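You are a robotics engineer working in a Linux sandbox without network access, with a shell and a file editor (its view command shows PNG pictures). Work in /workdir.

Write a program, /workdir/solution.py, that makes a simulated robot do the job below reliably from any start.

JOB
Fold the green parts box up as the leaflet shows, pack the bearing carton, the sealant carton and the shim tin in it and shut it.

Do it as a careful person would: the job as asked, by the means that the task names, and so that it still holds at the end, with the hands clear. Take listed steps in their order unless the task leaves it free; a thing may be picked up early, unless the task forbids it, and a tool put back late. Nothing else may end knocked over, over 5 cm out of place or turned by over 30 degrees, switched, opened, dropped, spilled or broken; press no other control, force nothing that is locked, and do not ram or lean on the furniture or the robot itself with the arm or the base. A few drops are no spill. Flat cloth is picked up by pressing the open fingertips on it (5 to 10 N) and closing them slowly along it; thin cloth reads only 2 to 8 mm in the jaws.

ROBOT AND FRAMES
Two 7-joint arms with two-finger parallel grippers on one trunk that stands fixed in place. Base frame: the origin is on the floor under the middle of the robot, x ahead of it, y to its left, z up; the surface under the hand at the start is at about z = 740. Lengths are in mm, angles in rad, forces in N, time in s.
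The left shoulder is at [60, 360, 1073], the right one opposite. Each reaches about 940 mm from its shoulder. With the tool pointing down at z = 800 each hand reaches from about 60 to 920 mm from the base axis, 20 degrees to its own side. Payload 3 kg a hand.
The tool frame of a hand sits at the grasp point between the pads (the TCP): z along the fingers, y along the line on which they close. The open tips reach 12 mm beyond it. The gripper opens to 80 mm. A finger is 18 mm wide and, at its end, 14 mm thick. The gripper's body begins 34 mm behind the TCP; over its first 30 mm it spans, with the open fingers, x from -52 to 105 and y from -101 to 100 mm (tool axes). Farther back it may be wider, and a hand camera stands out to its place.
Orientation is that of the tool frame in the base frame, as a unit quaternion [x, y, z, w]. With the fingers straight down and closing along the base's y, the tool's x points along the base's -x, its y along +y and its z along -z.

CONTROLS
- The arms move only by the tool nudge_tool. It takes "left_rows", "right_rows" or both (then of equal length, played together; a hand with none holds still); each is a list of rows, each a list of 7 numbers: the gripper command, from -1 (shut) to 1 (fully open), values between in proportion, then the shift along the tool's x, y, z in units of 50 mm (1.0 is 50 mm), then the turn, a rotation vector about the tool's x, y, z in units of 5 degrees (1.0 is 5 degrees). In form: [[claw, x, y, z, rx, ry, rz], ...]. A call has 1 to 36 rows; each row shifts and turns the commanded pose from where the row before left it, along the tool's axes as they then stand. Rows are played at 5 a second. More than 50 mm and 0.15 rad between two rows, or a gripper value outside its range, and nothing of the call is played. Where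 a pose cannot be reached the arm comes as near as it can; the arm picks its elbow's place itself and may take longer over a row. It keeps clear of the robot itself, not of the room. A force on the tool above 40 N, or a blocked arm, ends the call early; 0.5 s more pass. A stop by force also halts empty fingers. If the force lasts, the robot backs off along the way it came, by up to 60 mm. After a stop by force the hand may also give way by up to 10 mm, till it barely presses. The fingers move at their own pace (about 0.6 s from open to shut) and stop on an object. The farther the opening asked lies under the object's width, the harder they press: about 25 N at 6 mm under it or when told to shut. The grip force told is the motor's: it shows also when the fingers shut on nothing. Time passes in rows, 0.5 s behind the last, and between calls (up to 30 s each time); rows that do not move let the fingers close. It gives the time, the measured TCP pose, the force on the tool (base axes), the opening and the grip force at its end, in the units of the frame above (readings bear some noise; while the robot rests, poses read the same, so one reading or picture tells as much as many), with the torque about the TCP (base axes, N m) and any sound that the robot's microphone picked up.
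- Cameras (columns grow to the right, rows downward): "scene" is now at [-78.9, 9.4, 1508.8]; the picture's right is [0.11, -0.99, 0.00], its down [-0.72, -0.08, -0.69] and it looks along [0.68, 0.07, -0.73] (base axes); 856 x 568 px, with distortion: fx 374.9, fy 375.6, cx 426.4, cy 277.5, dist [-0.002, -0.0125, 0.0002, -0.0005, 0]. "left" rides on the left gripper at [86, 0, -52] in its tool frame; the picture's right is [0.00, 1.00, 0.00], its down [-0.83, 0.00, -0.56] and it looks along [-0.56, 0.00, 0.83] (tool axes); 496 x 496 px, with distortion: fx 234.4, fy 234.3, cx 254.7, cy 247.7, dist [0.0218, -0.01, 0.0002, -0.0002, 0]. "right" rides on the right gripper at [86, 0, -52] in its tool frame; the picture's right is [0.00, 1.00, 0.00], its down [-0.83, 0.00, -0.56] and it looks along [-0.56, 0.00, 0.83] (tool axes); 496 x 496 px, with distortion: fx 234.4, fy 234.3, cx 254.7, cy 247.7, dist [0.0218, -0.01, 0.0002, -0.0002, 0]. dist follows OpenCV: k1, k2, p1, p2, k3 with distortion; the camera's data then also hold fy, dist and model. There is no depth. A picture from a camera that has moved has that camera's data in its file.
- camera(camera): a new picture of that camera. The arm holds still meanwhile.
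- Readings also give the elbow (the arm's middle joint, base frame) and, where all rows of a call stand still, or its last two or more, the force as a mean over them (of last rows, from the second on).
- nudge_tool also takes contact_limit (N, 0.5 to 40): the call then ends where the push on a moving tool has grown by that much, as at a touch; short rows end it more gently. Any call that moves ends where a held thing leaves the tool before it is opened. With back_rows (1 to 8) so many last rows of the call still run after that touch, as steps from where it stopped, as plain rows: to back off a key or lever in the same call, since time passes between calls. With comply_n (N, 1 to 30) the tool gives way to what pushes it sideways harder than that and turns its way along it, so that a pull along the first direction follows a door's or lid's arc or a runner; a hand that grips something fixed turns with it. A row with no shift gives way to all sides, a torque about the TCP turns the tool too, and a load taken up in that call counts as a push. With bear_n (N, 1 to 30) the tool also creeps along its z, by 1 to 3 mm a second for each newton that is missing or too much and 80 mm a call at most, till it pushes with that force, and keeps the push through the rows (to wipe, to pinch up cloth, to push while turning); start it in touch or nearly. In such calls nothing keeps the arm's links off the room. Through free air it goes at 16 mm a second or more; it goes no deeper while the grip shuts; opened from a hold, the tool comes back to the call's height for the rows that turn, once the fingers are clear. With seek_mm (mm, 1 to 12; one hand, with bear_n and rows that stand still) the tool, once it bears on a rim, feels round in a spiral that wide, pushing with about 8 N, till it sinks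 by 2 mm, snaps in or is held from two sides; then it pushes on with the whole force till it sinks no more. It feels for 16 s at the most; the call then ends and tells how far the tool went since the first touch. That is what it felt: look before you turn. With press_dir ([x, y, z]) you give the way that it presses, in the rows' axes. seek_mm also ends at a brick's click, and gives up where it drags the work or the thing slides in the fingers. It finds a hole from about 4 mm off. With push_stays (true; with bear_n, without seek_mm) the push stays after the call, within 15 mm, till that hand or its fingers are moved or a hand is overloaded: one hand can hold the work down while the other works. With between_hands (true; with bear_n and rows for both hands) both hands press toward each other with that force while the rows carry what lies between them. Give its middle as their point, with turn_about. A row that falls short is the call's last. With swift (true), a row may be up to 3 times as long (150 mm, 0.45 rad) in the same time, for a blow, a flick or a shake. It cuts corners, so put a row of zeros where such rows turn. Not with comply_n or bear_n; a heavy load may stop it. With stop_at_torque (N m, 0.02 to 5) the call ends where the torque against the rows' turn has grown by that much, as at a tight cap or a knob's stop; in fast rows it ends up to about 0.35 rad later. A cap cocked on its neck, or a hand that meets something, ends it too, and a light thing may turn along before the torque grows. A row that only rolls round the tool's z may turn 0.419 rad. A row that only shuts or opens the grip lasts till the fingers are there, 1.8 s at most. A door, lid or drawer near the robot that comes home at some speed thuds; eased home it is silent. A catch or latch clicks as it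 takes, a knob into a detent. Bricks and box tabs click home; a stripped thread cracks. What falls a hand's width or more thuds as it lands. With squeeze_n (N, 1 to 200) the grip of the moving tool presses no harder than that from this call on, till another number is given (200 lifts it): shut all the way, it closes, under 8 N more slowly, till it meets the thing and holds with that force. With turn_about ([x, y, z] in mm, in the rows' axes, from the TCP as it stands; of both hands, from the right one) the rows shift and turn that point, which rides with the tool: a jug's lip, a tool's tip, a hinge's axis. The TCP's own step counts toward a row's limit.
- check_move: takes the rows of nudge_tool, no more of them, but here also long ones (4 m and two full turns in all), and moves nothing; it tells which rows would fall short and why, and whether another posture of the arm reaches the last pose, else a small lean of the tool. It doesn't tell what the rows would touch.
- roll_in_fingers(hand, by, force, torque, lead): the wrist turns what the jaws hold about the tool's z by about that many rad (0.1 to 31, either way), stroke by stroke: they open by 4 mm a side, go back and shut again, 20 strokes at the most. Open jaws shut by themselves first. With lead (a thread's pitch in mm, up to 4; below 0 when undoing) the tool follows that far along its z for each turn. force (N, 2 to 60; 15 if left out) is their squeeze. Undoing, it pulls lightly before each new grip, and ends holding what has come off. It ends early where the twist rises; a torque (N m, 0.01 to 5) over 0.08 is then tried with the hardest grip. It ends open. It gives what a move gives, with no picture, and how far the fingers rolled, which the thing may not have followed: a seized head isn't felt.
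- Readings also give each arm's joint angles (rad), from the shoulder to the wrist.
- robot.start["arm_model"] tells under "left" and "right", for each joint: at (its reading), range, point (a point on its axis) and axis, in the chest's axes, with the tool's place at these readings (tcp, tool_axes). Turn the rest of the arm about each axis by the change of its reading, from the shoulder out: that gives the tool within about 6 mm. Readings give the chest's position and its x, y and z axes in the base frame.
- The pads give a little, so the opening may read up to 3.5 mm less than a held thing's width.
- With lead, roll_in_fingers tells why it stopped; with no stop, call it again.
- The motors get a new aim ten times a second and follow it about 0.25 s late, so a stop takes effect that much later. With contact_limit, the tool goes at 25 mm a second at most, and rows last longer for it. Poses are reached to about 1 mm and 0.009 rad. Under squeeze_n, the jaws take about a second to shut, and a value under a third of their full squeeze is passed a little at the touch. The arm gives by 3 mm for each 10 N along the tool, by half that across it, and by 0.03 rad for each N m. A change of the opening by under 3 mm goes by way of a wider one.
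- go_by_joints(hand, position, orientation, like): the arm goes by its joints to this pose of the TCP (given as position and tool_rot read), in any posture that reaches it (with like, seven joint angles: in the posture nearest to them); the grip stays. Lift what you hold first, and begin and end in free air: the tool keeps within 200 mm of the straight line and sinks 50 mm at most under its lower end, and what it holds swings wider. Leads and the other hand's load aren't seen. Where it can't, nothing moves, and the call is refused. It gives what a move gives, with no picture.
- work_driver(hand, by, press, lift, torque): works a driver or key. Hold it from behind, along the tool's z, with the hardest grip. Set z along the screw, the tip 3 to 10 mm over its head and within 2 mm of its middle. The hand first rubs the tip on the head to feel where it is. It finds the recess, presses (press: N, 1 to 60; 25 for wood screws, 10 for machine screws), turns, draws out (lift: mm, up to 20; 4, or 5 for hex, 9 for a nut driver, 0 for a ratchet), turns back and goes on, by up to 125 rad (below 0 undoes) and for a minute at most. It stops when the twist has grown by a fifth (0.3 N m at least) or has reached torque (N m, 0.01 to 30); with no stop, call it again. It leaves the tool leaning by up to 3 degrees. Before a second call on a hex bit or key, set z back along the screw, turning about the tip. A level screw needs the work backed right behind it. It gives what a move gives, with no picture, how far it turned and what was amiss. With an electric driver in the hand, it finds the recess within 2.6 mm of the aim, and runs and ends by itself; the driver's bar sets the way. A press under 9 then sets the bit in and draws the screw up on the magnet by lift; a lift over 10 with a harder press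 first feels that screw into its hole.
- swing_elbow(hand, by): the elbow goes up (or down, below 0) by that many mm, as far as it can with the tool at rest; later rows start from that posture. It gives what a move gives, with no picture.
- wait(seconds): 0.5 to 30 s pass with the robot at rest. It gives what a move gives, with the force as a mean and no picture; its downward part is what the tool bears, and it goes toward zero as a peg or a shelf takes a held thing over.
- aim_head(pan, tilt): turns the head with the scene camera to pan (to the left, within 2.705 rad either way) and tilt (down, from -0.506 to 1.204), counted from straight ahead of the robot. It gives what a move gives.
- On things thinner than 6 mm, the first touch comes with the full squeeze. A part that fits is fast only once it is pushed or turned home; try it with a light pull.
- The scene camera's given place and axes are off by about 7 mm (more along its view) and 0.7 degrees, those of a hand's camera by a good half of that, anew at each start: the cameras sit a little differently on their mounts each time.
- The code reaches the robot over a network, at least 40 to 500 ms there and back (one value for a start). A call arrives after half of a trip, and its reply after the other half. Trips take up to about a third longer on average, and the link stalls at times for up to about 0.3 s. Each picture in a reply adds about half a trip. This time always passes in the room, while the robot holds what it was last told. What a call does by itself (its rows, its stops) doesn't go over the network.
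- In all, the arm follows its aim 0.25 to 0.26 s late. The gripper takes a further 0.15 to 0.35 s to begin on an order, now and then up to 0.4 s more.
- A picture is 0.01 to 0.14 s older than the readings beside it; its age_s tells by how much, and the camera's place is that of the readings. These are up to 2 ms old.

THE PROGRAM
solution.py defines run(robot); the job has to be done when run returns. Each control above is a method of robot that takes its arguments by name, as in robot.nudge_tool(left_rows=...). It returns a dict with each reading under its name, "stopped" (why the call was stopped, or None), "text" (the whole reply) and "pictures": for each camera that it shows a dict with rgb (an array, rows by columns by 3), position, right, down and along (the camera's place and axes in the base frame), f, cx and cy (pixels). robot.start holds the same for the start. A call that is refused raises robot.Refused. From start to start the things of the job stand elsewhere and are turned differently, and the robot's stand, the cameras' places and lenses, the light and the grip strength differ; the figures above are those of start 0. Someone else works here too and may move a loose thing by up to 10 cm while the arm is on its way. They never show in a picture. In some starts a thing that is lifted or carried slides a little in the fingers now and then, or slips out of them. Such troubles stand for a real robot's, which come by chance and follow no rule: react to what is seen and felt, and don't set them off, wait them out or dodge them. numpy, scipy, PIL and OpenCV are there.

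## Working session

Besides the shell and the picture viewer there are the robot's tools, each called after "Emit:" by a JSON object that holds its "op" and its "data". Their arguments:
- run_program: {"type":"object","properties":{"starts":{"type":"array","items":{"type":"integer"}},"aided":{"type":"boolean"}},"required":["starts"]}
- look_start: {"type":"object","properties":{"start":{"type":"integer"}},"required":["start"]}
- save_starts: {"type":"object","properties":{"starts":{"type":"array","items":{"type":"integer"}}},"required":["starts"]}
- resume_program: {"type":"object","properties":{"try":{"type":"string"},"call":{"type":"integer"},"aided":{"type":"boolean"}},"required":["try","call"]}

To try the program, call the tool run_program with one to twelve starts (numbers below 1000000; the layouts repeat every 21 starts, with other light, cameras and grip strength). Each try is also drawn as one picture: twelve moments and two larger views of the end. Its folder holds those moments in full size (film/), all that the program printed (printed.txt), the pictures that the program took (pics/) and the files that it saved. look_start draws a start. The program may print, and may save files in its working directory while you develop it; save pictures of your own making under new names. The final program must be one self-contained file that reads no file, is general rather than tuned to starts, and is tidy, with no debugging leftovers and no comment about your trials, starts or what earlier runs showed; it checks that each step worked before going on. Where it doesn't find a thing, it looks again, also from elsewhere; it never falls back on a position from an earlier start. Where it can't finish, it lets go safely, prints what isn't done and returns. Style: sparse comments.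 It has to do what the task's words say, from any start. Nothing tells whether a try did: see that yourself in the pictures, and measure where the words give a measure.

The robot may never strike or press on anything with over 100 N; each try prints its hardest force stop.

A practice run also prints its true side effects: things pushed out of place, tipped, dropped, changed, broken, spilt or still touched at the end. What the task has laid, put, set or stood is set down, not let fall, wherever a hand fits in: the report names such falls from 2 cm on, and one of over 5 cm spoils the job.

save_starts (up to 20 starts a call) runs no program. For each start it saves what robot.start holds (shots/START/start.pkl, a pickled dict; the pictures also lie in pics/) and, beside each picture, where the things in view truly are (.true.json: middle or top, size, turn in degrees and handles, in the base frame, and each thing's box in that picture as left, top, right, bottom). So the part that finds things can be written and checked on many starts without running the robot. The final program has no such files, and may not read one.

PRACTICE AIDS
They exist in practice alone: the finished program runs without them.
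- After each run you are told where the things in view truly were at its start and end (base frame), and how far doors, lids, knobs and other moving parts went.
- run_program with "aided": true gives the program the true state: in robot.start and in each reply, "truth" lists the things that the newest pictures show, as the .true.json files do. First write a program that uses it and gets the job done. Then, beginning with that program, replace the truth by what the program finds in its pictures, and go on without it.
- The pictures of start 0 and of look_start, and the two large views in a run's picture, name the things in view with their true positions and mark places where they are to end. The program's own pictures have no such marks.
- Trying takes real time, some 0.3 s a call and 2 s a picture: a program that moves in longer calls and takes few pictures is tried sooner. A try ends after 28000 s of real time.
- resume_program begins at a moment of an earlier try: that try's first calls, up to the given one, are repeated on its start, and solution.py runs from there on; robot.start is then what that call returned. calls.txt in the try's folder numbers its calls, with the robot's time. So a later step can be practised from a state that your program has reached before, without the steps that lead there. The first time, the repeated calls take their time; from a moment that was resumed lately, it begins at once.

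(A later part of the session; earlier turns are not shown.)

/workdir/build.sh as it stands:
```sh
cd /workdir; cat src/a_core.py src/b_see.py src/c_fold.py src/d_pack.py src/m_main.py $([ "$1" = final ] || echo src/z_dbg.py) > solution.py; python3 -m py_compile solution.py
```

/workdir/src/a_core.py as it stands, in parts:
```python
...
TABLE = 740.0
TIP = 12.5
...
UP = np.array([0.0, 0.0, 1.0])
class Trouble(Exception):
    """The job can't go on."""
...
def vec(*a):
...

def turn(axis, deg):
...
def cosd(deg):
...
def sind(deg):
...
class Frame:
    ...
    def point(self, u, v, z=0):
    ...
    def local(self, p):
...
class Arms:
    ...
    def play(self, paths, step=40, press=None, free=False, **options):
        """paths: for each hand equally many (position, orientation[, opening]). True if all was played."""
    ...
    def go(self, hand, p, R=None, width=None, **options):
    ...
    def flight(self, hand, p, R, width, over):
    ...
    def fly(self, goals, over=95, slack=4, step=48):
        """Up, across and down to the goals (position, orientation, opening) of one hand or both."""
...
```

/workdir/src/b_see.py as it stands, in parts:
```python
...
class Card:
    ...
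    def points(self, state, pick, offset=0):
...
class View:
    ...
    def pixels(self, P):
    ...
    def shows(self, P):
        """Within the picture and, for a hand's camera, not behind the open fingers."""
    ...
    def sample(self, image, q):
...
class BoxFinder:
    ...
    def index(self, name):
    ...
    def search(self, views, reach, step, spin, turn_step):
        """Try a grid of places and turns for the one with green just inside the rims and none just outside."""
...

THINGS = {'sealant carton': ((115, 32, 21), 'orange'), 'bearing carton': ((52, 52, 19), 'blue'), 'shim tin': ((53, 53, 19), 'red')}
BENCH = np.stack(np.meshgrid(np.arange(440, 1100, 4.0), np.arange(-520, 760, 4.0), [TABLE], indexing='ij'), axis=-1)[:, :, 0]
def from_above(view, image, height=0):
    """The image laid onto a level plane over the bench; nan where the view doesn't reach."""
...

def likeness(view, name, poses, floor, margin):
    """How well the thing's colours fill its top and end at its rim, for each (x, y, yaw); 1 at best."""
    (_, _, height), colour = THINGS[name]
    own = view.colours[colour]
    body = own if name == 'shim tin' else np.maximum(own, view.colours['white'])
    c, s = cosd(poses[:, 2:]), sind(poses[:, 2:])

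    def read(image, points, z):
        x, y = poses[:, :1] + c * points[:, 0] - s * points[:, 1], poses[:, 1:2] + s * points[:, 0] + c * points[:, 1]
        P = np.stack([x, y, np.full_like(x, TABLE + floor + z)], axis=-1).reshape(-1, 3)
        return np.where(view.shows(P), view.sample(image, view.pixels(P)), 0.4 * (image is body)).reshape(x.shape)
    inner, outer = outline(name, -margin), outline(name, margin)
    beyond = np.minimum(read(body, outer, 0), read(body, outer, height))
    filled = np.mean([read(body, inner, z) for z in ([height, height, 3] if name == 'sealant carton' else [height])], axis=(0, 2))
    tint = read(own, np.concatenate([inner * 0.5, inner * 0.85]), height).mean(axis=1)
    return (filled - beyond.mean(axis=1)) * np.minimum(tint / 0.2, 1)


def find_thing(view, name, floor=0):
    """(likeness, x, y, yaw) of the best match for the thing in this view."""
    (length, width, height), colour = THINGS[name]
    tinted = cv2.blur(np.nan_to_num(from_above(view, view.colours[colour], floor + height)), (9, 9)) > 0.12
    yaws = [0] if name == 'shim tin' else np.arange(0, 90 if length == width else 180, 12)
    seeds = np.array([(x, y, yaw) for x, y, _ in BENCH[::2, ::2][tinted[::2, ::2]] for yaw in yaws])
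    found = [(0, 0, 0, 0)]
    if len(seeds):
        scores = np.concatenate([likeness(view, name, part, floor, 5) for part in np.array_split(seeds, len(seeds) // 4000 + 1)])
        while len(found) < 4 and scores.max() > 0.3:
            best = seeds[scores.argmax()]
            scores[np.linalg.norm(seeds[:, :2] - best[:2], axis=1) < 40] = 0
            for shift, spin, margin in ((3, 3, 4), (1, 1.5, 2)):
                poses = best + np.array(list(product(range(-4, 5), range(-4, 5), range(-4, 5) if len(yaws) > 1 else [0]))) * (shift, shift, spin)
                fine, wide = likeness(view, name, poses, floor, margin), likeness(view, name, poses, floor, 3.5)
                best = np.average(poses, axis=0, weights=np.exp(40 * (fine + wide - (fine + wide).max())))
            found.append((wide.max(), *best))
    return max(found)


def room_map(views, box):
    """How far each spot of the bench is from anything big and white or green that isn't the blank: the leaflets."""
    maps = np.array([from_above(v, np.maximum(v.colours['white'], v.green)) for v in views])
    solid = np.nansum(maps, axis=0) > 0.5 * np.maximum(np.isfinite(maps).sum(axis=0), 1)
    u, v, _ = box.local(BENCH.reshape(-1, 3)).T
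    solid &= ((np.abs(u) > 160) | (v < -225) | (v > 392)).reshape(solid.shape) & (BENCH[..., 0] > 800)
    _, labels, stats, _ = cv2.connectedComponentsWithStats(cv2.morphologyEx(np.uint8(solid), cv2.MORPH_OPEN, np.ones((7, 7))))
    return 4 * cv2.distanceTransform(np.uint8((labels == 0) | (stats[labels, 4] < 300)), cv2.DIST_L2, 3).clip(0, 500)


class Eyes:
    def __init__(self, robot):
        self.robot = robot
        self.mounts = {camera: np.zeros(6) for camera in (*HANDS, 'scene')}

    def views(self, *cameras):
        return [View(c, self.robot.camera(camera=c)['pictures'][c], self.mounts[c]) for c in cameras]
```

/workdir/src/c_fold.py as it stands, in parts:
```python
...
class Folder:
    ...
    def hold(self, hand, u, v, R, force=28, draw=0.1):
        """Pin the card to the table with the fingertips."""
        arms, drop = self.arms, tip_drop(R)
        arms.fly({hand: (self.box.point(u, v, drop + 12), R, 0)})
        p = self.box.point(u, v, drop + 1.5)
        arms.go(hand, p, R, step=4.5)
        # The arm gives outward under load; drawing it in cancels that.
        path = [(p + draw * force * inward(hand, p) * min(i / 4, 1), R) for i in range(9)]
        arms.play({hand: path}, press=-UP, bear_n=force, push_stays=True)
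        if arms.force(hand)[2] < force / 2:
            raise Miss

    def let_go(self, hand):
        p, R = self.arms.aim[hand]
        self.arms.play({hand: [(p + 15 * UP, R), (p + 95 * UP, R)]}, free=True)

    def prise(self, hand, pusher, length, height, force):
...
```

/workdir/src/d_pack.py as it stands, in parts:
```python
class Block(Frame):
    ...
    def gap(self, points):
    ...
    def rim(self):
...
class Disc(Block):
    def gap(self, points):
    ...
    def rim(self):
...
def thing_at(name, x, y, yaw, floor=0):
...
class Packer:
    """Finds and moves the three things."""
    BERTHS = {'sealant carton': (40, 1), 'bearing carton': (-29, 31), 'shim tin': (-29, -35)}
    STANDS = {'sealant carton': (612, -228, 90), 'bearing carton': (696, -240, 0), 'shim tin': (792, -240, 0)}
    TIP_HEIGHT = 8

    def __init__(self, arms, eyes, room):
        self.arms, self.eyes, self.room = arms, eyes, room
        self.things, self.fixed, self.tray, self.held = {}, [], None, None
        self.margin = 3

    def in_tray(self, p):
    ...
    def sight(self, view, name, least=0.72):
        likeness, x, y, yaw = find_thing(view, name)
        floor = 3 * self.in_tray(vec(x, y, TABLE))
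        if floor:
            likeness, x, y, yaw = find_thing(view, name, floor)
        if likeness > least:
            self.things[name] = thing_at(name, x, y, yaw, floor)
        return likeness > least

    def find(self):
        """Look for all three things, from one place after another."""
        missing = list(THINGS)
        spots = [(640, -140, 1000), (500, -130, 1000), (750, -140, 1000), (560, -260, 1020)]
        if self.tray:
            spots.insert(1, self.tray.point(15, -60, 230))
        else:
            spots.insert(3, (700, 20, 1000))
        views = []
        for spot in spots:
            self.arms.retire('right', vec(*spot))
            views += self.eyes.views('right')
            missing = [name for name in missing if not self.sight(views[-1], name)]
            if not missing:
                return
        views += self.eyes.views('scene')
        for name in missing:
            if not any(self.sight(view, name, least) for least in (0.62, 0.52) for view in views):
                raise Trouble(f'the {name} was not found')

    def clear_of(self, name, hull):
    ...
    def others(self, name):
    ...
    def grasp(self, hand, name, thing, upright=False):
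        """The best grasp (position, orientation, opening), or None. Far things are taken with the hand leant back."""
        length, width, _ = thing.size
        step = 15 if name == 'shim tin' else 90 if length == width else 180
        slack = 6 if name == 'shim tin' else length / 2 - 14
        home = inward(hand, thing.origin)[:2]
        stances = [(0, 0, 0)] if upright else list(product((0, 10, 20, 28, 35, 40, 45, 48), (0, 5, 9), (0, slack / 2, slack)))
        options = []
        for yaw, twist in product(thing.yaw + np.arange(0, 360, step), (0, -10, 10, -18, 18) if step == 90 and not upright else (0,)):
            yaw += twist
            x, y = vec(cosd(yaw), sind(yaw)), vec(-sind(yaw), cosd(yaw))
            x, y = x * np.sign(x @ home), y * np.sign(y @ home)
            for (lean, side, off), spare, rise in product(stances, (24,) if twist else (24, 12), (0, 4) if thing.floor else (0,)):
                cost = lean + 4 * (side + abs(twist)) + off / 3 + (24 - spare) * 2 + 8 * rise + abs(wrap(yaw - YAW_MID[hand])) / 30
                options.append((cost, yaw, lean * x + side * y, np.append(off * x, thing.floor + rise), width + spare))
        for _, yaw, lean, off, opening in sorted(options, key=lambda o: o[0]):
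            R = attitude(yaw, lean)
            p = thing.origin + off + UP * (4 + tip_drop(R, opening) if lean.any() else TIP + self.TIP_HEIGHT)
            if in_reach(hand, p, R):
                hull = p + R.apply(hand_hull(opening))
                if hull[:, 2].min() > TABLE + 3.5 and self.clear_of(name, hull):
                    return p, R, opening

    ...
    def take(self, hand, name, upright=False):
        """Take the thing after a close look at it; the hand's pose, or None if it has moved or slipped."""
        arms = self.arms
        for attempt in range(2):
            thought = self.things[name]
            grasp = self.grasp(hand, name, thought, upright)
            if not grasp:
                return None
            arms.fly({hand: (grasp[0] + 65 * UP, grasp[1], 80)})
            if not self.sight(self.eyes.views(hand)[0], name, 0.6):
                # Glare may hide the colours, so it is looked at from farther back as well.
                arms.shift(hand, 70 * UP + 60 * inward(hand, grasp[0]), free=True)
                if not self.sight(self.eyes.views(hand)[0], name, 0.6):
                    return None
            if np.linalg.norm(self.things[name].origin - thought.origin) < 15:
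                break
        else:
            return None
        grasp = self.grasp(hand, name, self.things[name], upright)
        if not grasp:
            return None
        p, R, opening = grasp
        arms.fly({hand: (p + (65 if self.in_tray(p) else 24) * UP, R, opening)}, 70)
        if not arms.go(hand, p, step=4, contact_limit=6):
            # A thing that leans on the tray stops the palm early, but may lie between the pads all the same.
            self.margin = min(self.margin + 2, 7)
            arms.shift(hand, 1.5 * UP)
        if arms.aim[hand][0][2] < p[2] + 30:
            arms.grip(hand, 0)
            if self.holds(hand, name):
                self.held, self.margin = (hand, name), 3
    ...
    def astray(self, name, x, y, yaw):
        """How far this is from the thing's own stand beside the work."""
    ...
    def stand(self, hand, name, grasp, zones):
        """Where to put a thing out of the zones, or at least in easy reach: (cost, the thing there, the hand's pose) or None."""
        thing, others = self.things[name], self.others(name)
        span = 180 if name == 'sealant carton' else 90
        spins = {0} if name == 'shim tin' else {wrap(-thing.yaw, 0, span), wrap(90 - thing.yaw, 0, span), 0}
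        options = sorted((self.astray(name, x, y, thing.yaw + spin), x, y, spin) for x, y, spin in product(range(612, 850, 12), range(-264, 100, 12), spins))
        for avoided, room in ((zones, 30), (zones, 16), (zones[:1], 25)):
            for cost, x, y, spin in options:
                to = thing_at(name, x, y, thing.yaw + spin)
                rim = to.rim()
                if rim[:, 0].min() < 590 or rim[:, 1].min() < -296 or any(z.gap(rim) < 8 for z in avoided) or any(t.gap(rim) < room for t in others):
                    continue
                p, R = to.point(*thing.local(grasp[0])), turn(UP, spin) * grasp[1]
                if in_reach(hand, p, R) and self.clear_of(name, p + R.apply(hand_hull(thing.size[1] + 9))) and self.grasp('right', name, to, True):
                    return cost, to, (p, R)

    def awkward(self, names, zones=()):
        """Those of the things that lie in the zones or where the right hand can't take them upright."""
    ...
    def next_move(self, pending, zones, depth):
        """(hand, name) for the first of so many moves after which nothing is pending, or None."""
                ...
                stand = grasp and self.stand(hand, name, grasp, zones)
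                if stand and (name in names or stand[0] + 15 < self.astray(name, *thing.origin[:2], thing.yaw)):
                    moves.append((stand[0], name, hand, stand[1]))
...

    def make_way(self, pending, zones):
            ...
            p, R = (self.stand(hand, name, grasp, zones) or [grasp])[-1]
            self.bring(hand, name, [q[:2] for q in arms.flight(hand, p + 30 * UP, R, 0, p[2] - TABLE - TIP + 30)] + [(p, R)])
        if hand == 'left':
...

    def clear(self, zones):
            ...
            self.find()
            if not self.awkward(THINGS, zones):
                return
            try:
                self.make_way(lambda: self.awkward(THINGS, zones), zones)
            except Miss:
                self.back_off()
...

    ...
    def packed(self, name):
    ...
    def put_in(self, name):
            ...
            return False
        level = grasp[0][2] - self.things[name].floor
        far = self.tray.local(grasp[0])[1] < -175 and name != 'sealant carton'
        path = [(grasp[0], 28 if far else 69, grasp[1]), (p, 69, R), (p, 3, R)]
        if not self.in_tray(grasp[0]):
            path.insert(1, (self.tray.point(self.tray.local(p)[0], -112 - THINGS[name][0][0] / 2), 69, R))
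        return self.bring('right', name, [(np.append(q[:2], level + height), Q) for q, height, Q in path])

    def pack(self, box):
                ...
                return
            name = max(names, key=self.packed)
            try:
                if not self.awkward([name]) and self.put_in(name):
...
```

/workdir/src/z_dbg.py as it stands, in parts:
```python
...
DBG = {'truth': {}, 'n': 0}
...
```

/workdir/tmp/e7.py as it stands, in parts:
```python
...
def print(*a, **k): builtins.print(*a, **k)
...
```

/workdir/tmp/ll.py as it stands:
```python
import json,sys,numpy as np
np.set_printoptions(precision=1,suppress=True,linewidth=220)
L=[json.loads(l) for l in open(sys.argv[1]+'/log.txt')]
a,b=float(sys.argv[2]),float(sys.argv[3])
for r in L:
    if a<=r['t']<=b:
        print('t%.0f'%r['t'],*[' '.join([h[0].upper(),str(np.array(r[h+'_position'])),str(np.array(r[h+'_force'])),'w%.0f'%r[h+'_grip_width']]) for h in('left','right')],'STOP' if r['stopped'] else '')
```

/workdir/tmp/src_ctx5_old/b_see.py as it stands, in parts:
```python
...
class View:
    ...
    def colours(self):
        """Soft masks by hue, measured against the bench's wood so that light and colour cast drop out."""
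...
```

```bash
cd /workdir && python3 - <<'E'
import json,numpy as np
for l in open('runs/062_start16323/log.txt'):
    r=json.loads(l)
    if r['t']>765:
        ex=[x for x in r['text'].split('\n') if x.startswith(('stopped','heard','row','the '))]
        print('t%.1f'%r['t'],np.round(r['right_position']),r['right_force'],'w',r['right_grip_width'],'g',r['right_grasp_force'],'| L',np.round(r['left_position']),r['left_force'],r['left_grip_width'],[e[:130] for e in ex])
E
```

```text
t768.5 [653. 160. 756.] [-4.6, -2.4, 26.8] w 0.2 g 20.6 | L [655. 344. 778.] [-2.6, 7.5, 1.1] 0.0 []
t770.3 [653. 160. 756.] [-3.4, -1.5, 27.2] w 0.2 g 19.9 | L [656. 352. 777.] [-0.1, 0.1, -0.1] 0.0 []
t771.6 [653. 160. 756.] [-4.9, -2.2, 27.2] w 0.2 g 20.7 | L [653. 354. 758.] [-0.9, -0.2, 0.7] 0.0 []
t772.7 [653. 160. 756.] [-4.6, -1.2, 26.3] w 0.2 g 20.9 | L [655. 351. 758.] [-0.2, 1.6, 0.4] 0.0 []
t778.4 [653. 160. 756.] [-4.1, -1.3, 27.7] w 0.2 g 19.9 | L [655. 334. 784.] [1.1, 4.7, 0.8] 0.0 []
t780.8 [653. 160. 756.] [-2.2, 1.6, 26.2] w 0.2 g 19.9 | L [651. 298. 784.] [0.4, 2.3, 0.6] 0.0 []
t785.5 [653. 160. 756.] [-2.2, 0.8, 26.6] w 0.2 g 20.5 | L [651. 298. 784.] [0.2, 3.0, 1.1] 0.0 []
t787.8 [653. 160. 756.] [-2.8, -0.5, 28.4] w 0.2 g 20.3 | L [650. 335. 773.] [0.5, -0.5, -0.6] 0.0 []
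t788.8 [653. 160. 756.] [-2.1, -0.8, 27.6] w 0.2 g 20.4 | L [649. 338. 842.] [-0.3, 0.0, -0.8] 0.0 []
t790.2 [651. 158. 832.] [-0.1, -0.4, 0.6] w 0.2 g 20.1 | L [650. 337. 842.] [-0.2, -0.7, 0.0] 0.0 []
t791.3 [649.  94. 832.] [-0.9, -0.3, -1.1] w 0.2 g 20.6 | L [650. 364. 841.] [0.2, -0.4, 0.3] 0.0 []
t795.4 [ 654. -145.  961.] [-0.4, 0.0, 0.0] w 80.2 g 0.1 | L [650. 365. 841.] [0.5, 0.0, 0.1] 0.0 []
t798.8 [ 655. -145.  961.] [-0.1, 0.5, -1.5] w 80.2 g 0.0 | L [651. 200. 961.] [-0.4, 0.3, -0.3] 79.5 []
t804.6 [ 654. -145.  961.] [0.2, -1.2, -0.4] w 80.2 g 0.1 | L [652. 324. 814.] [0.0, 0.0, 0.2] 31.6 []
t806.7 [651. -71. 781.] [0.2, -0.4, 0.1] w 0.0 g 20.7 | L [652. 325. 814.] [-0.3, -0.1, -0.4] 31.6 []
t808.1 [651. -70. 771.] [-0.1, -0.7, -0.4] w 0.0 g 20.2 | L [652. 325. 814.] [0.2, 0.3, 0.3] 31.6 []
t810.0 [652. -69. 764.] [-0.4, -0.7, 0.2] w 0.0 g 19.9 | L [652. 325. 814.] [0.1, -0.3, 0.5] 31.6 []
t812.5 [653. -69. 764.] [-6.3, -4.1, 23.2] w 0.0 g 20.1 | L [651. 324. 814.] [-0.2, 0.2, 0.5] 31.6 []
t814.9 [653. -69. 764.] [-6.5, -2.7, 24.3] w 0.0 g 20.0 | L [650. 308. 770.] [-0.2, -0.3, 0.3] 31.6 []
t817.0 [653. -69. 764.] [-6.7, -3.4, 24.6] w 0.0 g 20.7 | L [650. 308. 770.] [0.8, 0.8, 0.5] 2.8 []
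t818.5 [653. -69. 764.] [-5.9, -3.9, 23.4] w 0.0 g 20.2 | L [650. 308. 770.] [1.3, 0.5, 0.7] 2.8 []
t823.8 [655. -67. 763.] [-2.8, 1.1, 25.2] w 0.0 g 19.9 | L [ 651.   50. 1005.] [3.9, 1.2, -3.4] 2.8 []
t832.4 [655. -67. 763.] [-1.9, 1.0, 24.2] w 0.0 g 20.1 | L [ 651.   50. 1005.] [2.3, 0.7, -3.6] 2.8 []
t836.1 [655. -67. 763.] [0.4, 0.6, 23.7] w 0.0 g 21.0 | L [651. 255. 904.] [-2.3, 1.7, 2.1] 2.8 []
t838.0 [656. -67. 763.] [-0.7, 1.2, 23.5] w 0.0 g 20.1 | L [651. 255. 903.] [-0.1, 0.9, 0.5] 39.6 []
t839.1 [656. -67. 763.] [0.8, 1.8, 22.4] w 0.0 g 20.7 | L [650. 248. 981.] [0.5, -0.6, 0.2] 39.6 []
t840.3 [653. -69. 843.] [0.0, -0.8, -0.1] w 0.0 g 19.9 | L [650. 248. 980.] [0.9, 0.5, 0.2] 39.6 []
t843.4 [653. -68. 843.] [0.5, -0.1, 0.7] w 0.0 g 21.0 | L [ 510.  164. 1029.] [0.3, -0.3, -0.8] 79.9 []
t847.4 [ 510. -147. 1032.] [-0.7, 0.1, -0.1] w 79.5 g 0.0 | L [ 510.  164. 1029.] [0.4, -0.5, -0.5] 79.9 []
t866.5 [ 510. -146. 1032.] [-0.2, 0.0, -1.0] w 79.5 g 0.1 | L [ 519.  380. 1019.] [0.6, 0.1, 0.7] 79.9 []
t868.3 [ 640. -141. 1000.] [-0.4, -0.2, 0.3] w 79.5 g 0.1 | L [ 519.  380. 1019.] [-0.3, -0.4, 0.4] 79.9 []
t873.6 [ 780. -222.  828.] [0.3, 0.2, -0.4] w 79.5 g 0.0 | L [ 519.  380. 1019.] [-0.3, -0.8, 0.8] 79.9 []
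t876.6 [ 780. -229.  785.] [-0.5, -0.1, -0.3] w 55.7 g 0.1 | L [ 519.  380. 1019.] [-0.1, -0.7, -0.2] 79.9 []
t878.7 [ 780. -228.  762.] [-0.6, -0.4, 0.4] w 55.7 g 0.0 | L [ 519.  380. 1019.] [-0.1, 0.9, 0.2] 79.9 []
t880.6 [ 780. -228.  762.] [0.4, 0.1, 0.2] w 31.4 g 25.4 | L [ 519.  380. 1019.] [-0.6, -1.1, 0.3] 79.9 []
t882.1 [ 780. -228.  762.] [0.0, -0.2, -0.3] w 31.4 g 25.7 | L [ 519.  380. 1019.] [-0.2, 0.4, 0.3] 79.9 []
t883.5 [ 780. -228.  828.] [1.0, -0.7, -0.7] w 31.4 g 26.2 | L [ 519.  380. 1019.] [0.3, -0.1, -0.8] 79.9 []
t885.7 [ 692. -202.  830.] [-0.2, -0.4, -0.9] w 0.1 g 20.2 | L [ 519.  380. 1019.] [-0.5, -0.3, 0.2] 79.9 ['stopped in row 5 (right hand): the held thing left the tool; the commanded pose is now the measured one']
t887.8 [ 692. -202.  830.] [-0.2, -0.8, 0.1] w 70.0 g 0.1 | L [ 519.  380. 1019.] [-0.1, -0.2, -0.1] 79.9 []
t889.0 [ 691. -202.  904.] [0.3, 0.0, -0.1] w 70.0 g 0.1 | L [ 519.  380. 1019.] [-0.1, -0.4, 0.1] 79.9 []
t892.5 [ 640. -139. 1000.] [0.2, -0.4, 0.0] w 79.9 g 0.0 | L [ 519.  380. 1019.] [-0.5, -0.3, 0.0] 79.9 []
t906.4 [ 640. -140. 1000.] [-0.7, -0.4, -0.2] w 79.9 g 0.0 | L [ 519.  380. 1038.] [0.5, -0.4, -0.1] 79.9 []
t907.2 [ 641. -139. 1020.] [-0.1, -0.1, -0.3] w 79.9 g 0.0 | L [ 519.  380. 1038.] [-1.0, -0.6, 0.5] 79.9 []
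```

```bash
cd /workdir
cat > tmp/slips.py <<'E'
import json,glob,re,numpy as np
for f in sorted(glob.glob('runs/0[56]*_start*/log.txt')):
    try: R=[json.loads(l) for l in open(f)]
    except Exception: continue
    for i,r in enumerate(R):
        if 'text' in r and i>3 and R[i-1]['right_grip_width']>25 and R[i-1]['right_grasp_force']>8 and r['right_grip_width']<20 and r['right_grasp_force']>8 and np.linalg.norm(np.subtract(r['right_position'],R[i-1]['right_position']))>0.0 and R[i-1]['right_grip_width']<56 and abs(R[i-2]['right_grip_width']-R[i-1]['right_grip_width'])<1:
            j=i-1
            while abs(R[j-1]['right_grip_width']-R[i-1]['right_grip_width'])<1.5 and R[j-1]['right_grasp_force']>8: j-=1
            m=re.search(r'stopped in row \d+',r['text'])
            print(f[5:-8],'w%.0f g%.0f'%(R[i-1]['right_grip_width'],R[i-1]['right_grasp_force']),m and m[0],' '.join('%.1f:%s'%(q['t']-R[j+1]['t'],np.round(q['right_position']).astype(int).tolist()) for q in R[j+1:i+1]))
E
python3 tmp/slips.py | cut -c1-260; grep -E "take|brought|unseen" runs/062_start955/dbg.txt runs/062_start252003/dbg.txt | cut -d: -f2 | tail -32
```

```text
060_start49 w31 g27 stopped in row 4 0.0:[612, -228, 761] 2.4:[612, -228, 831]
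062_start16323 w31 g26 stopped in row 5 0.0:[780, -228, 762] 1.4:[780, -228, 828] 3.6:[692, -202, 830]
062_start955 w52 g42 stopped in row 10 0.0:[820, -255, 759] 1.0:[819, -255, 787] 3.5:[673, -199, 819]
t45 take seal right [822.4  -4.3 759.3] lean [-27.2   6.6] 31.4
  brought True [ 713.7 -133.8  759.3]
t74 take seal right [ 757.4 -143.8  760.5] lean [-0. -0.] 31.4
  brought True [ 612.  -228.   760.5]
t858 take seal right [ 613.9 -234.7  760.5] lean [-0. -0.] 31.2
  brought True [689.  -35.1 763.5]
t889 take bear right [ 708.2 -212.1  760.5] lean [-0. -0.] 51.4
  brought True [620.   -5.2 763.5]
t918 take shim right [ 819.3 -255.4  760.5] lean [-0. -0.] 51.9
  brought False [620.1 -71.2 763.5]
t942 take shim right [ 819.8 -255.3  760.5] lean [-0. -0.] 52.0
  brought False [620.1 -71.2 763.5]
t966 take shim right [ 753.6 -230.   760.5] lean [-0. -0.] 52.4
  brought True [620.1 -71.2 763.5]
t44 take bear right [ 581.7 -162.1  760.5] lean [-0. -0.] 51.9
  brought True [ 744.  -240.   760.5]
t79 take shim right [ 922.9 -206.7  759.4] lean [-35.   0.] 52.3
  brought False [ 822.  -240.   759.4]
t110 take shim right [ 922.2 -206.4  759.4] lean [-35.   0.] 52.4
  brought True [ 822.  -240.   759.4]
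t905 take seal right [ 628.7 -270.9  760.5] lean [-0. -0.] 31.6
  brought True [689.2 -32.4 763.5]
t940 take bear right [ 743.9 -239.2  760.5] lean [-0. -0.] 51.8
  brought True [620.2  -2.5 763.5]
t973 take shim right [ 830.2 -238.7  760.5] lean [-0. -0.] 52.4
  brought False [620.3 -68.5 763.5]
t1001 take shim right [ 830.4 -238.8  760.5] lean [-0. -0.] 52.2
  brought True [620.3 -68.5 763.5]
```

```bash
cd /workdir && cat > tmp/slips.py <<'E'
import json,glob,re,numpy as np
for f in sorted(glob.glob('runs/0[56]*_start*/log.txt')):
    try: R=[json.loads(l) for l in open(f)]
    except Exception: continue
    for h in ('right','left'):
      W=[r[h+'_grip_width'] for r in R]; G=[r[h+'_grasp_force'] for r in R]
      for i,r in enumerate(R):
        if i>3 and 25<W[i-1]<56 and G[i-1]>8 and abs(W[i-2]-W[i-1])<1 and (W[i]<W[i-1]-8) and G[i-2]>8:
            j=i-1
            while abs(W[j-1]-W[i-1])<1.5 and G[j-1]>8: j-=1
            m=re.search(r'stopped in row \d+',r.get('text',''))
            print(f[5:-8],h,'w%.0f g%.0f'%(W[i-1],G[i-1]),m and m[0],' '.join('%.1f:%s'%(q['t']-R[j+1]['t'],np.round(q[h+'_position']).astype(int).tolist()) for q in R[j+1:i+1]))
E
python3 tmp/slips.py | cut -c1-260; for s in 056_start35 056_start38 060_start49 060_start50; do echo == $s; grep -E "take|brought|unseen" runs/$s/dbg.txt | grep -B1 -A1 False; done
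```

```text
056_start35 right w52 g25 None 0.0:[792, -245, 760] 1.0:[792, -246, 788]
056_start38 right w52 g35 None 0.0:[696, -248, 761] 1.2:[696, -248, 788] 3.2:[618, -174, 828]
060_start49 right w31 g27 stopped in row 4 0.0:[612, -228, 761] 2.4:[612, -228, 831]
060_start50 right w52 g22 None 0.0:[657, -197, 761] 1.0:[657, -197, 792]
062_start16323 right w31 g26 stopped in row 5 0.0:[780, -228, 762] 1.4:[780, -228, 828] 3.6:[692, -202, 830]
062_start252003 right w52 g21 None 0.0:[922, -207, 759] 1.3:[922, -208, 788]
062_start252003 right w52 g21 None 0.0:[830, -239, 760] 1.7:[830, -239, 789]
062_start955 right w52 g42 None 0.0:[819, -256, 760] 1.1:[817, -256, 787]
062_start955 right w52 g42 stopped in row 10 0.0:[820, -255, 759] 1.0:[819, -255, 787] 3.5:[673, -199, 819]
== 056_start35
t863 take shim right [ 791.8 -245.1  760.5] lean [-0. -0.] 52.3
  brought False [608.1 -67.8 763.5]
t886 take shim right [ 793.1 -246.8  760.5] lean [-0. -0.] 52.0
== 056_start38
t960 take bear right [ 695.7 -248.6  760.5] lean [-0. -0.] 51.5
  brought False [616.6  -4.9 763.5]
t987 take bear right [ 620.  -176.5  760.5] lean [-0. -0.] 51.3
== 060_start49
t893 take seal right [ 612.1 -228.3  760.5] lean [-0. -0.] 31.2
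  brought False [680.4 -36.7 763.5]
t916 take seal right [ 611.6 -229.1  760.5] lean [-0. -0.] 31.3
== 060_start50
t879 take bear right [ 657.3 -196.7  761. ] lean [-3.2 -3.8] 52.2
  brought False [ 684. -240.  761.]
t904 take bear right [ 659. -195.  761.] lean [-3. -4.] 52.2
```

```bash
cd /workdir
python3 tmp/ll.py runs/062_start99983 380 418 | cut -c1-130; echo;  python3 tmp/ll.py runs/062_start525007 450 475 | cut -c1-130
```

```text
t384 L [623.4 364.3 960.8] [ 0.4 -0.5  0.1] w80 R [ 650.6 -104.   851.8] [ 0.5  0.4 -0.5] w56 
t387 L [629.3 256.2 765.9] [ 0.1  0.4 -1.1] w0 R [ 651.  -103.9  851.8] [ 0.3  0.8 -0.6] w56 
t388 L [629.6 255.5 757. ] [-1.4 -0.1  2.6] w0 R [ 650.8 -104.   851.9] [ 0.3  0.1 -0.1] w56 
t391 L [629.6 255.5 756.5] [-2.1 -1.2 25.2] w0 R [ 650.4 -104.1  852.2] [0.1 0.2 0.7] w56 
t398 L [629.7 255.5 756.5] [-2.4 -0.7 24.6] w0 R [641.9  45.8 807.9] [ 0.9 -1.9  6.6] w56 
t400 L [629.7 255.5 756.5] [-1.1 -1.9 25.4] w0 R [641.8  31.1 790.3] [1.  9.3 2.6] w57 
t401 L [629.7 255.5 756.5] [-2.4 -1.4 25.3] w0 R [642.4  31.7 788.9] [-1.1  3.1  3.8] w56 
t403 L [629.7 255.5 756.5] [-2.2 -2.5 25.7] w0 R [642.   33.  788.8] [-0.4  4.8  3. ] w45 
t404 L [629.7 255.5 756.6] [-1.3 -1.7 24.6] w0 R [641.7  35.4 785.9] [-0.8  2.2  4. ] w45 
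t405 L [629.7 255.4 756.5] [-2.4 -2.4 25.5] w0 R [641.4  37.5 785.1] [-0.8  5.8  1.4] w34 
t406 L [629.7 255.4 756.5] [-2.2 -1.8 24. ] w0 R [641.8  39.6 783.1] [0.5 2.3 4.3] w33 
t408 L [629.7 255.3 756.5] [-1.9 -1.9 24.8] w0 R [641.3  41.1 782.2] [-1.5  3.1  3.3] w24 
t409 L [629.7 255.3 756.6] [-1.  -1.4 22.8] w0 R [641.4  40.1 780. ] [-0.4  3.   4.1] w24 
t411 L [629.8 255.3 756.6] [-0.8 -2.6 23.3] w0 R [641.4  38.1 777.2] [1.6 3.9 0.4] w14 STOP
t412 L [629.8 255.6 757.1] [0.8 0.4 1.3] w14 R [641.   38.5 777.3] [0.  0.4 0.3] w14 STOP
t412 L [629.4 255.5 757.1] [-0.5 -0.6  0.4] w0 R [642.5  38.4 771.4] [ 0.4 -1.6  4.3] w14 
t414 L [629.4 255.6 757. ] [ 0.1 -0.7  0.1] w0 R [642.4  37.1 770.7] [ 1.1 -0.7  3.8] w12 
t415 L [629.4 255.7 757.1] [0.1 0.9 1.6] w0 R [641.9  37.6 770.3] [ 0.7 -1.   2.1] w10 
t417 L [629.4 255.6 757. ] [ 0.1 -0.3  0.5] w0 R [641.7  37.8 770.2] [ 0.7 -2.1  1.9] w10 

t455 L [624.6 364.7 957. ] [0.5 0.  1.1] w80 R [ 654.6 -106.6  854.4] [-0.2 -0.1  0.2] w56 
t456 L [624.5 364.8 957. ] [0.2 0.3 0.3] w80 R [ 653.5 -101.5  852.5] [-0.1  0.5 -0.2] w56 
t458 L [627.6 255.1 768.3] [ 0.  -0.1  0.8] w0 R [ 652.8 -101.5  852.5] [-0.2 -0.5  0.1] w56 
t460 L [628.9 256.5 757.3] [-0.2  0.1  0. ] w0 R [ 652.8 -101.4  852.3] [-0.6  0.8 -0.7] w56 STOP
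t462 L [630.7 256.6 756.2] [-1.7 -1.1 25. ] w0 R [ 652.3 -101.6  852.7] [ 0.1  0.7 -0.1] w56 
t470 L [630.7 256.7 756.2] [-1.5 -0.9 24.5] w0 R [643.5  48.2 807.3] [ 1.  -1.1  6.5] w56 
t473 L [630.7 256.7 756.2] [-2.2  0.  24.4] w0 R [642.6  33.4 788.8] [1.4 7.6 1.7] w57 
t474 L [630.7 256.6 756.2] [-1.5 -0.7 23.4] w0 R [643.4  33.6 787.7] [-0.4  2.7  3.6] w56 
```

```bash
cd /workdir && python3 - <<'E'
import json,glob
for l in open('runs/062_start99983/log.txt'):
    r=json.loads(l)
    if 409<r['t']<413:
        print(r['t'],r['left_grip_width'],r['left_grasp_force'],r['right_grip_width'],r['right_grasp_force'],[x[:230] for x in r['text'].split('\n') if not x.startswith(('t:','left','right','chest','head'))])
n=0
for f in sorted(glob.glob('runs/0[56][062]_start*/log.txt')):
    R=[json.loads(l) for l in open(f)]
    for a,b,c in zip(R,R[1:],R[2:]):
        for h in ('left','right'):
            if a[h+'_grip_width']<1 and c[h+'_grip_width']<1 and b[h+'_grip_width']>3 and b['t']-a['t']<3: print(f,h,b['t'],b[h+'_grip_width'],(a['stopped'] or '')[:60],'|',(b['stopped'] or '')[:60])
E
```

```text
410.7 0.0 22.5 14.2 0.9 ['stopped in row 4 (right hand): the held thing left the tool; the commanded pose is now the measured one']
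411.5 13.7 0.0 14.4 1.9 ['stops so far: 1, the hardest at 40 N', 'stopped in row 1 (left hand): the force on the tool passed its limit at 40 N (the readings are from after the stop); the commanded pose is now the measured one']
412.2 0.0 0.2 14.5 2.7 ['stops so far: 1, the hardest at 40 N']
runs/056_start24/log.txt right 125.1 80.0  | 
runs/056_start24/log.txt right 310.6 80.1  | 
runs/056_start30/log.txt right 163.5 80.0  | 
runs/056_start30/log.txt right 343.3 79.6  | 
runs/056_start31/log.txt right 94.3 79.9  | 
runs/056_start31/log.txt right 276.4 79.9  | 
runs/056_start32/log.txt right 165.5 79.8  | 
runs/056_start32/log.txt right 357.6 79.7  | 
runs/056_start33/log.txt right 175.7 80.0  | 
runs/056_start33/log.txt right 195.3 80.4  | 
runs/056_start33/log.txt right 383.5 79.7  | 
runs/056_start33/log.txt right 495.0 80.4  | 
runs/056_start34/log.txt right 113.8 79.9  | 
runs/056_start34/log.txt right 288.4 80.1  | 
runs/056_start35/log.txt right 126.9 79.9  | 
runs/056_start35/log.txt right 303.6 80.0  | 
runs/056_start36/log.txt right 124.2 79.7  | 
runs/056_start36/log.txt right 309.3 79.7  | 
runs/056_start37/log.txt right 125.5 79.8  | 
runs/056_start37/log.txt right 314.1 79.7  | 
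runs/056_start38/log.txt right 174.6 79.8  | 
runs/056_start38/log.txt right 400.1 79.6  | 
runs/056_start39/log.txt right 196.7 80.0  | 
runs/056_start39/log.txt right 376.8 80.0  | 
runs/056_start40/log.txt right 116.7 80.2  | 
runs/056_start40/log.txt right 295.8 79.8  | 
runs/060_start42/log.txt right 151.7 79.5  | 
runs/060_start42/log.txt right 334.2 80.1  | 
runs/060_start43/log.txt right 113.8 79.9  | 
runs/060_start43/log.txt right 290.8 79.8  | 
runs/060_start44/log.txt right 91.1 79.7  | 
runs/060_start44/log.txt right 275.8 80.0  | 
runs/060_start45/log.txt right 124.3 79.6  | 
runs/060_start45/log.txt right 302.2 79.8  | 
runs/060_start46/log.txt right 109.2 79.4  | 
runs/060_start46/log.txt right 281.4 79.7  | 
runs/060_start47/log.txt right 170.2 79.7  | 
runs/060_start47/log.txt right 358.2 80.2  | 
runs/060_start48/log.txt right 166.2 79.9  | 
runs/060_start48/log.txt right 346.0 79.7  | 
runs/060_start49/log.txt right 170.4 79.9  | 
runs/060_start49/log.txt right 352.0 79.9  | 
runs/060_start50/log.txt right 113.5 79.6  | 
runs/060_start50/log.txt right 288.6 80.0  | 
runs/060_start51/log.txt right 155.8 79.8  | 
runs/060_start51/log.txt right 342.6 80.1  | 
runs/060_start52/log.txt right 117.3 79.4  | 
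runs/060_start52/log.txt right 290.8 79.7  | 
runs/060_start53/log.txt right 146.6 80.1  | 
runs/060_start53/log.txt right 166.9 79.6  | 
runs/060_start53/log.txt right 344.9 79.8  | 
runs/062_start16323/log.txt right 184.7 79.8  | 
runs/062_start16323/log.txt right 361.9 80.3  | 
runs/062_start189013/log.txt right 112.8 80.0  | 
runs/062_start189013/log.txt right 291.3 80.2  | 
runs/062_start2108/log.txt right 136.6 79.9  | 
runs/062_start2108/log.txt right 317.4 79.8  | 
runs/062_start252003/log.txt right 158.8 80.2  | 
runs/062_start252003/log.txt right 347.8 79.6  | 
runs/062_start399011/log.txt right 151.2 80.2  | 
runs/062_start399011/log.txt right 337.0 79.7  | 
runs/062_start525007/log.txt right 158.4 79.8  | 
runs/062_start525007/log.txt right 338.8 79.9  | 
runs/062_start651009/log.txt right 149.8 79.4  | 
runs/062_start651009/log.txt right 336.4 79.6  | 
runs/062_start6997/log.txt right 134.2 79.8  | 
runs/062_start6997/log.txt right 331.7 79.9  | 
runs/062_start840005/log.txt right 164.3 80.0  | 
runs/062_start840005/log.txt right 353.4 79.5  | 
runs/062_start955/log.txt right 114.1 79.9  | 
runs/062_start955/log.txt right 289.5 79.4  | 
runs/062_start987014/log.txt right 111.9 80.1  | 
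runs/062_start987014/log.txt right 291.9 80.0  | 
runs/062_start99983/log.txt right 96.5 80.0  | 
runs/062_start99983/log.txt right 269.3 79.8  | 
runs/062_start99983/log.txt left 411.5 13.7 stopped in row 4 (right hand): the held thing left the tool; | stopped in row 1 (left hand): the force on the tool passed i
```

```bash
cd /workdir && python3 - <<'E'
def sub(f, a, b):
    s=open(f).read(); assert s.count(a)==1,(f,a,s.count(a)); open(f,'w').write(s.replace(a,b))
B,C,D='src/b_see.py','src/c_fold.py','src/d_pack.py'
sub(B,"""THINGS = {'sealant carton': ((115, 32, 21), 'orange'), 'bearing carton': ((52, 52, 19), 'blue'), 'shim tin'""","""THINGS = {'bearing carton': ((52, 52, 19), 'blue'), 'sealant carton': ((115, 32, 21), 'orange'), 'shim tin'""")
sub(B,'''def likeness(view, name, poses, floor, margin):
    """How well the thing's colours fill its top and end at its rim, for each (x, y, yaw); 1 at best."""''','''def likeness(view, name, poses, margin):
    """How well the thing's colours fill its top and end at its rim, for each (x, y, floor, yaw, pitch, roll); 1 at best."""''')
sub(B,'''    c, s = cosd(poses[:, 2:]), sind(poses[:, 2:])

    def read(image, points, z):
        x, y = poses[:, :1] + c * points[:, 0] - s * points[:, 1], poses[:, 1:2] + s * points[:, 0] + c * points[:, 1]
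        P = np.stack([x, y, np.full_like(x, TABLE + floor + z)], axis=-1).reshape(-1, 3)
        return np.where(view.shows(P), view.sample(image, view.pixels(P)), 0.4 * (image is body)).reshape(x.shape)
''','''    axes = Rot.from_euler('ZYX', poses[:, 3:], degrees=True).inv().as_matrix()

    def read(image, points, z):
        P = (np.insert(points, 2, z - height / 2, axis=1) @ axes + poses[:, None, :3] + (TABLE + height / 2) * UP).reshape(-1, 3)
        return np.where(view.shows(P), view.sample(image, view.pixels(P)), 0.4 * (image is body)).reshape(len(poses), -1)
''')
s=open(B).read()
a=s.index('def find_thing('); b=s.index('def room_map(')
s=s[:a]+'''def find_thing(view, name, floor=0):
    """(likeness, x, y, floor, yaw) of the best match in this view for the thing lying flat."""
    (length, width, height), colour = THINGS[name]
    tinted = cv2.blur(np.nan_to_num(from_above(view, view.colours[colour], floor + height)), (9, 9)) > 0.12
    yaws = [0] if name == 'shim tin' else np.arange(0, 90 if length == width else 180, 12)
    seeds = np.array([(x, y, floor, yaw, 0, 0) for x, y, _ in BENCH[::2, ::2][tinted[::2, ::2]] for yaw in yaws])
    steps = np.array(list(product(range(-4, 5), range(-4, 5), [0], range(-4, 5) if len(yaws) > 1 else [0], [0], [0])))
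    found = [(0, 0, 0, 0, 0)]
    if len(seeds):
        scores = np.concatenate([likeness(view, name, part, 5) for part in np.array_split(seeds, len(seeds) // 4000 + 1)])
        while len(found) < 4 and scores.max() > 0.3:
            best = seeds[scores.argmax()]
            scores[np.linalg.norm(seeds[:, :2] - best[:2], axis=1) < 40] = 0
            for shift, spin, margin in ((3, 3, 4), (1, 1.5, 2)):
                poses = best + steps * (shift, shift, 0, spin, 0, 0)
                fine, wide = likeness(view, name, poses, margin), likeness(view, name, poses, 3.5)
                best = np.average(poses, axis=0, weights=np.exp(40 * (fine + wide - (fine + wide).max())))
            found.append((wide.max(), *best[:4]))
    return max(found)


def survey_thing(views, name):
    """The same from several views, for a thing that may lean or lie on another."""
    def agreement(poses, margin):
        return np.sort([likeness(view, name, poses, margin) for view in views], axis=0)[-3:].mean(axis=0)
    draw, found = np.random.default_rng(0), []
    for _, x, y, _, yaw in sorted(find_thing(view, name, floor) for view in views for floor in (0, 24))[-3:]:
        pose, spread = vec(x, y, 12, yaw, 0, 0), np.diag(vec(14, 14, 12, 10, 16, 12) ** 2)
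        for margin in (6, 6, 5, 5, 4, 3, 2.5, 2.5):
            poses = draw.multivariate_normal(pose, spread, 900)
            best = poses[np.argsort(agreement(poses, margin))[-50:]]
            pose, spread = best.mean(axis=0), 2 * np.cov(best.T)
        found.append((agreement(pose[None], 3.5)[0], *pose[:4]))
    return max(found)


'''+s[b:]
open(B,'w').write(s)

sub(C,"arms.go(hand, p, R, step=4.5)","arms.go(hand, p, R, step=2.7)")
sub(C,"""        self.arms.play({hand: [(p + 15 * UP, R), (p + 95 * UP, R)]}, free=True)
""","""        if not self.arms.play({hand: [(p + 15 * UP, R), (p + 95 * UP, R)]}, free=True):
            self.arms.go(hand, p + 95 * UP, R, free=True)
""")

sub(D,"""    BERTHS = {'sealant carton': (40, 1), 'bearing carton': (-29, 31), 'shim tin': (-29, -35)}
    STANDS = {'sealant carton': (612, -228, 90), 'bearing carton': (696, -240, 0), 'shim tin': (792, -240, 0)}""","""    BERTHS = {'bearing carton': (-29, 31), 'sealant carton': (40, 1), 'shim tin': (-29, -35)}
    STANDS = {'bearing carton': (624, -240, 0), 'sealant carton': (708, -228, 90), 'shim tin': (792, -240, 0)}""")
sub(D,"""        likeness, x, y, yaw = find_thing(view, name)
        floor = 3 * self.in_tray(vec(x, y, TABLE))
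        if floor:
            likeness, x, y, yaw = find_thing(view, name, floor)
        if likeness > least:
            self.things[name] = thing_at(name, x, y, yaw, floor)
        return likeness > least
""","""        score, x, y, _, yaw = find_thing(view, name)
        floor = 3 * self.in_tray(vec(x, y, TABLE))
        if floor:
            score, x, y, _, yaw = find_thing(view, name, floor)
        if score > least:
            self.things[name] = thing_at(name, x, y, yaw, floor)
        return score > least

    def survey(self, views, name):
        score, x, y, floor, yaw = survey_thing(views, name)
        ground = 3 * self.in_tray(vec(x, y, TABLE))
        if score > 0.6:
            self.things[name] = thing_at(name, x, y, yaw, floor if floor > ground + 6 else ground)
        return score > 0.6

    def perched(self):
        \"\"\"The things that lean on the tray or lie on another.\"\"\"
        return [name for name, thing in self.things.items() if thing.floor > 3]
""")
sub(D,"""            if not missing:
                return
        views += self.eyes.views('scene')
        for name in missing:
            if not any(self.sight(view, name, least) for least in (0.62, 0.52) for view in views):
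                raise Trouble(f'the {name} was not found')
""","""            if not missing and all(t.gap(self.things[name].rim()) > 2 for name in THINGS for t in self.others(name)):
                return
        missing = [name for name in THINGS if not self.survey(views, name) and name in missing]
        views += self.eyes.views('scene')
        for name in missing:
            covered = name in self.things and any(self.things[n].gap(self.things[name].rim()) < 25 for n in self.perched() if n != name)
            if not covered and not any(self.sight(view, name, least) for least in (0.62, 0.52) for view in views):
                raise Trouble(f'the {name} was not found')
""")
sub(D,"(0, 4) if thing.floor else (0,)):","(0, 4, 8) if thing.floor > 3 else (0, 4) if thing.floor else (0,)):")
sub(D,"""            arms.fly({hand: (grasp[0] + 65 * UP, grasp[1], 80)})
            if not self.sight(""","""            arms.fly({hand: (grasp[0] + 65 * UP, grasp[1], 80)})
            if name in self.perched():
                break
            if not self.sight(""")
sub(D,"arms.fly({hand: (p + (65 if self.in_tray(p) else 24) * UP, R, opening)}, 70)","arms.fly({hand: (p + (65 if self.things[name].floor else 24) * UP, R, opening)}, 70)")
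sub(D,"p, R = to.point(*thing.local(grasp[0])), turn(UP, spin) * grasp[1]","p, R = to.point(*thing.local(grasp[0])) - thing.floor * UP, turn(UP, spin) * grasp[1]")
sub(D,"""                if stand and (name in names or stand[0] + 15 < self.astray(name, *thing.origin[:2], thing.yaw)):""","""                in_the_way = any(n == name or thing.gap(self.things[n].rim()) < 25 for n in names)
                if stand and (in_the_way or stand[0] + 15 < self.astray(name, *thing.origin[:2], thing.yaw)):""")
sub(D,"arms.flight(hand, p + 30 * UP, R, 0, p[2] - TABLE - TIP + 30)]","arms.flight(hand, p + 30 * UP, R, 0, grasp[0][2] - TABLE - TIP + 30)]")
sub(D,"""            if not self.awkward(THINGS, zones):
                return
            try:
                self.make_way(lambda: self.awkward(THINGS, zones), zones)
""","""            if not (self.perched() or self.awkward(THINGS, zones)):
                return
            try:
                self.make_way(self.perched if self.perched() else lambda: self.awkward(THINGS, zones), zones)
""")
sub(D,"""        level = grasp[0][2] - self.things[name].floor
        far""","""        far""")
sub(D,"(p, 69, R), (p, 3, R)]","(p, 69, R), (p, 3 - self.things[name].floor, R)]")
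sub(D,"np.append(q[:2], level + height)","np.append(q[:2], grasp[0][2] + height)")
sub(D,"""            name = max(names, key=self.packed)
""","""            name = min(names, key=lambda n: (n not in self.perched(), bool(self.awkward([n])), not self.packed(n)))
""")
Z='src/z_dbg.py'
s=open(Z).read()+'''

def _survey(self, views, name, old=Packer.survey):
    ok = old(self, views, name); t = self.things.get(name); T = DBG['truth'].get(name)
    print('  survey', name[:4], ok, t and vec(*t.origin[:2], t.floor, t.yaw), T and (T['centre'], T['yaw'], T.get('tilt')))
    return ok
Packer.survey = _survey
'''
open(Z,'w').write(s)
E
sh build.sh final; cat tmp/e7.py; cat tmp/res.py; sed -n 1,200p tmp/mc.py; grep -n "find_thing\|likeness" tmp/mock.py tmp/t18.py
```

```text
import builtins
def print(*a, **k): builtins.print(*a, **k)
def test(arms, eyes, folder, fit, packer):
    box = folder.box; packer.tray = box
    arms.retire('left', vec(520, 380, 1020))
    for name, u, v in DROPS:
        packer.find(); packer.fixed = []
        g = packer.take('right', name, True)
        high = TABLE + TIP + 8 + 69; R = box.tool(90)
        arms.play({'right': [(np.append(g[0][:2], high), g[1]), (np.append(box.point(u, v)[:2], high), R)]}, step=20, free=True)
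        arms.grip('right', 75); packer.held = None
        arms.retire('right', vec(640, -140, 1000)); DBG['truth'] = {}
        view, = eyes.views('right')
        T = DBG['truth'].get(name, {}); r = find_thing(view, name)
        print('DROP', name[:4], '%.2f' % r[0], box.local(vec(*r[1:3], 740))[:2], '%.0f' % r[3], 'true', T and (box.local(vec(*T['centre'])), T.get('yaw'), T.get('tilt')))
        old = Packer.put_in
        Packer.put_in = lambda self, n: old(self, n) if n == name else True
        packer.pack(box)
        Packer.put_in = old
DROPS = [('sealant carton', 40, -115), ('sealant carton', 40, -65), ('sealant carton', 40, -140)]
# usage: res.py RUN LOOKNUM CODEFILE  -> solution.py that resumes there
import sys,json,os
run,n,code=sys.argv[1],int(sys.argv[2]),sys.argv[3]
S=json.load(open(f'runs/{run}/state{n:02d}.json'))
calls=[l.split() for l in open(f'runs/{run}/calls.txt') if l[0].isdigit()]
c=min((c for c in calls if c[3]!='camera'),key=lambda c:abs(float(c[1])-S['t']))
os.system('sh build.sh')
open('solution.py','a').write(f'''

S = {S!r}
def run(robot):
    arms, eyes = Arms(robot), Eyes(robot)
    folder = Folder(arms, eyes); fit = folder.fit
    packer = Packer(arms, eyes, np.full(BENCH.shape[:2], 500.))
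    fit.state[:] = S['state']; arms.clicks = S['clicks']
    for k, v in S['mounts'].items(): eyes.mounts[k][:] = v
    packer.things = {{n: thing_at(n, *t) for n, t in S['things'].items()}}
    try:
        test(arms, eyes, folder, fit, packer)
    except (Trouble, Miss) as e:
        print('ENDED', repr(e))
'''+open(code).read())
print(run,c)
from mocklib import *
import io,contextlib
from multiprocessing import Pool
def one(seed):
    g=np.random.default_rng(seed); r=Rob(seed%20); arms=Arms(r); F=Folder(arms,Eyes(r)); V=F.find_blank()
    P=Packer(arms,Eyes(r),room_map(V,F.box)); tray=Frame(648,-35,0)
    r.items={n:list(Packer.STANDS[n]) for n in THINGS}; n=list(THINGS)[seed%3]
    while True:
        a=g.uniform(0,6.28); d=g.uniform(30,110); it=[r.items[n][0]+d*np.cos(a),r.items[n][1]+d*np.sin(a),r.items[n][2]+g.uniform(-45,45)]
        if seed%2: it=[g.uniform(590,720),g.uniform(-200,60),g.uniform(0,180)]
        t=thing_at(n,*it); rim=t.rim(); L=np.abs(tray.local(rim)[:,:2])
        inside=(L<88).all(); out=((L[:,0]>95)|(L[:,1]>100)).all()
        if (inside or out) and rim[:,0].min()>540 and rim[:,1].min()>-298 and all(thing_at(m,*r.items[m]).gap(rim)>4 for m in THINGS if m!=n and not(inside)): break
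    r.items[n]=it; it=np.round(it); t0=time.time()
    try: P.pack(tray); res='ok'
    except (Trouble,Miss) as e: res=str(e)
    edge=max(np.abs(tray.local(thing_at(m,*r.items[m]).rim())[:,:2]).max() for m in THINGS)
    return seed,n[:4],it,'in' if inside else 'out',res,int(edge),r.moves,int(time.time()-t0)
R=Pool(2).map(one,range(int(sys.argv[1]),int(sys.argv[2])))
for x in R:
    if x[4]!='ok' or x[5]>80: print(*x)
print(len(R),'bad',sum(x[4]!='ok' for x in R),'tmax',max(x[7] for x in R))
tmp/t18.py:4:new_find=find_thing
tmp/t18.py:5:src=open('/workdir/tmp/b_old.py').read(); exec(src[src.index('def find_thing('):src.index('def room_map')].replace('def find_thing','def old_find'))
```

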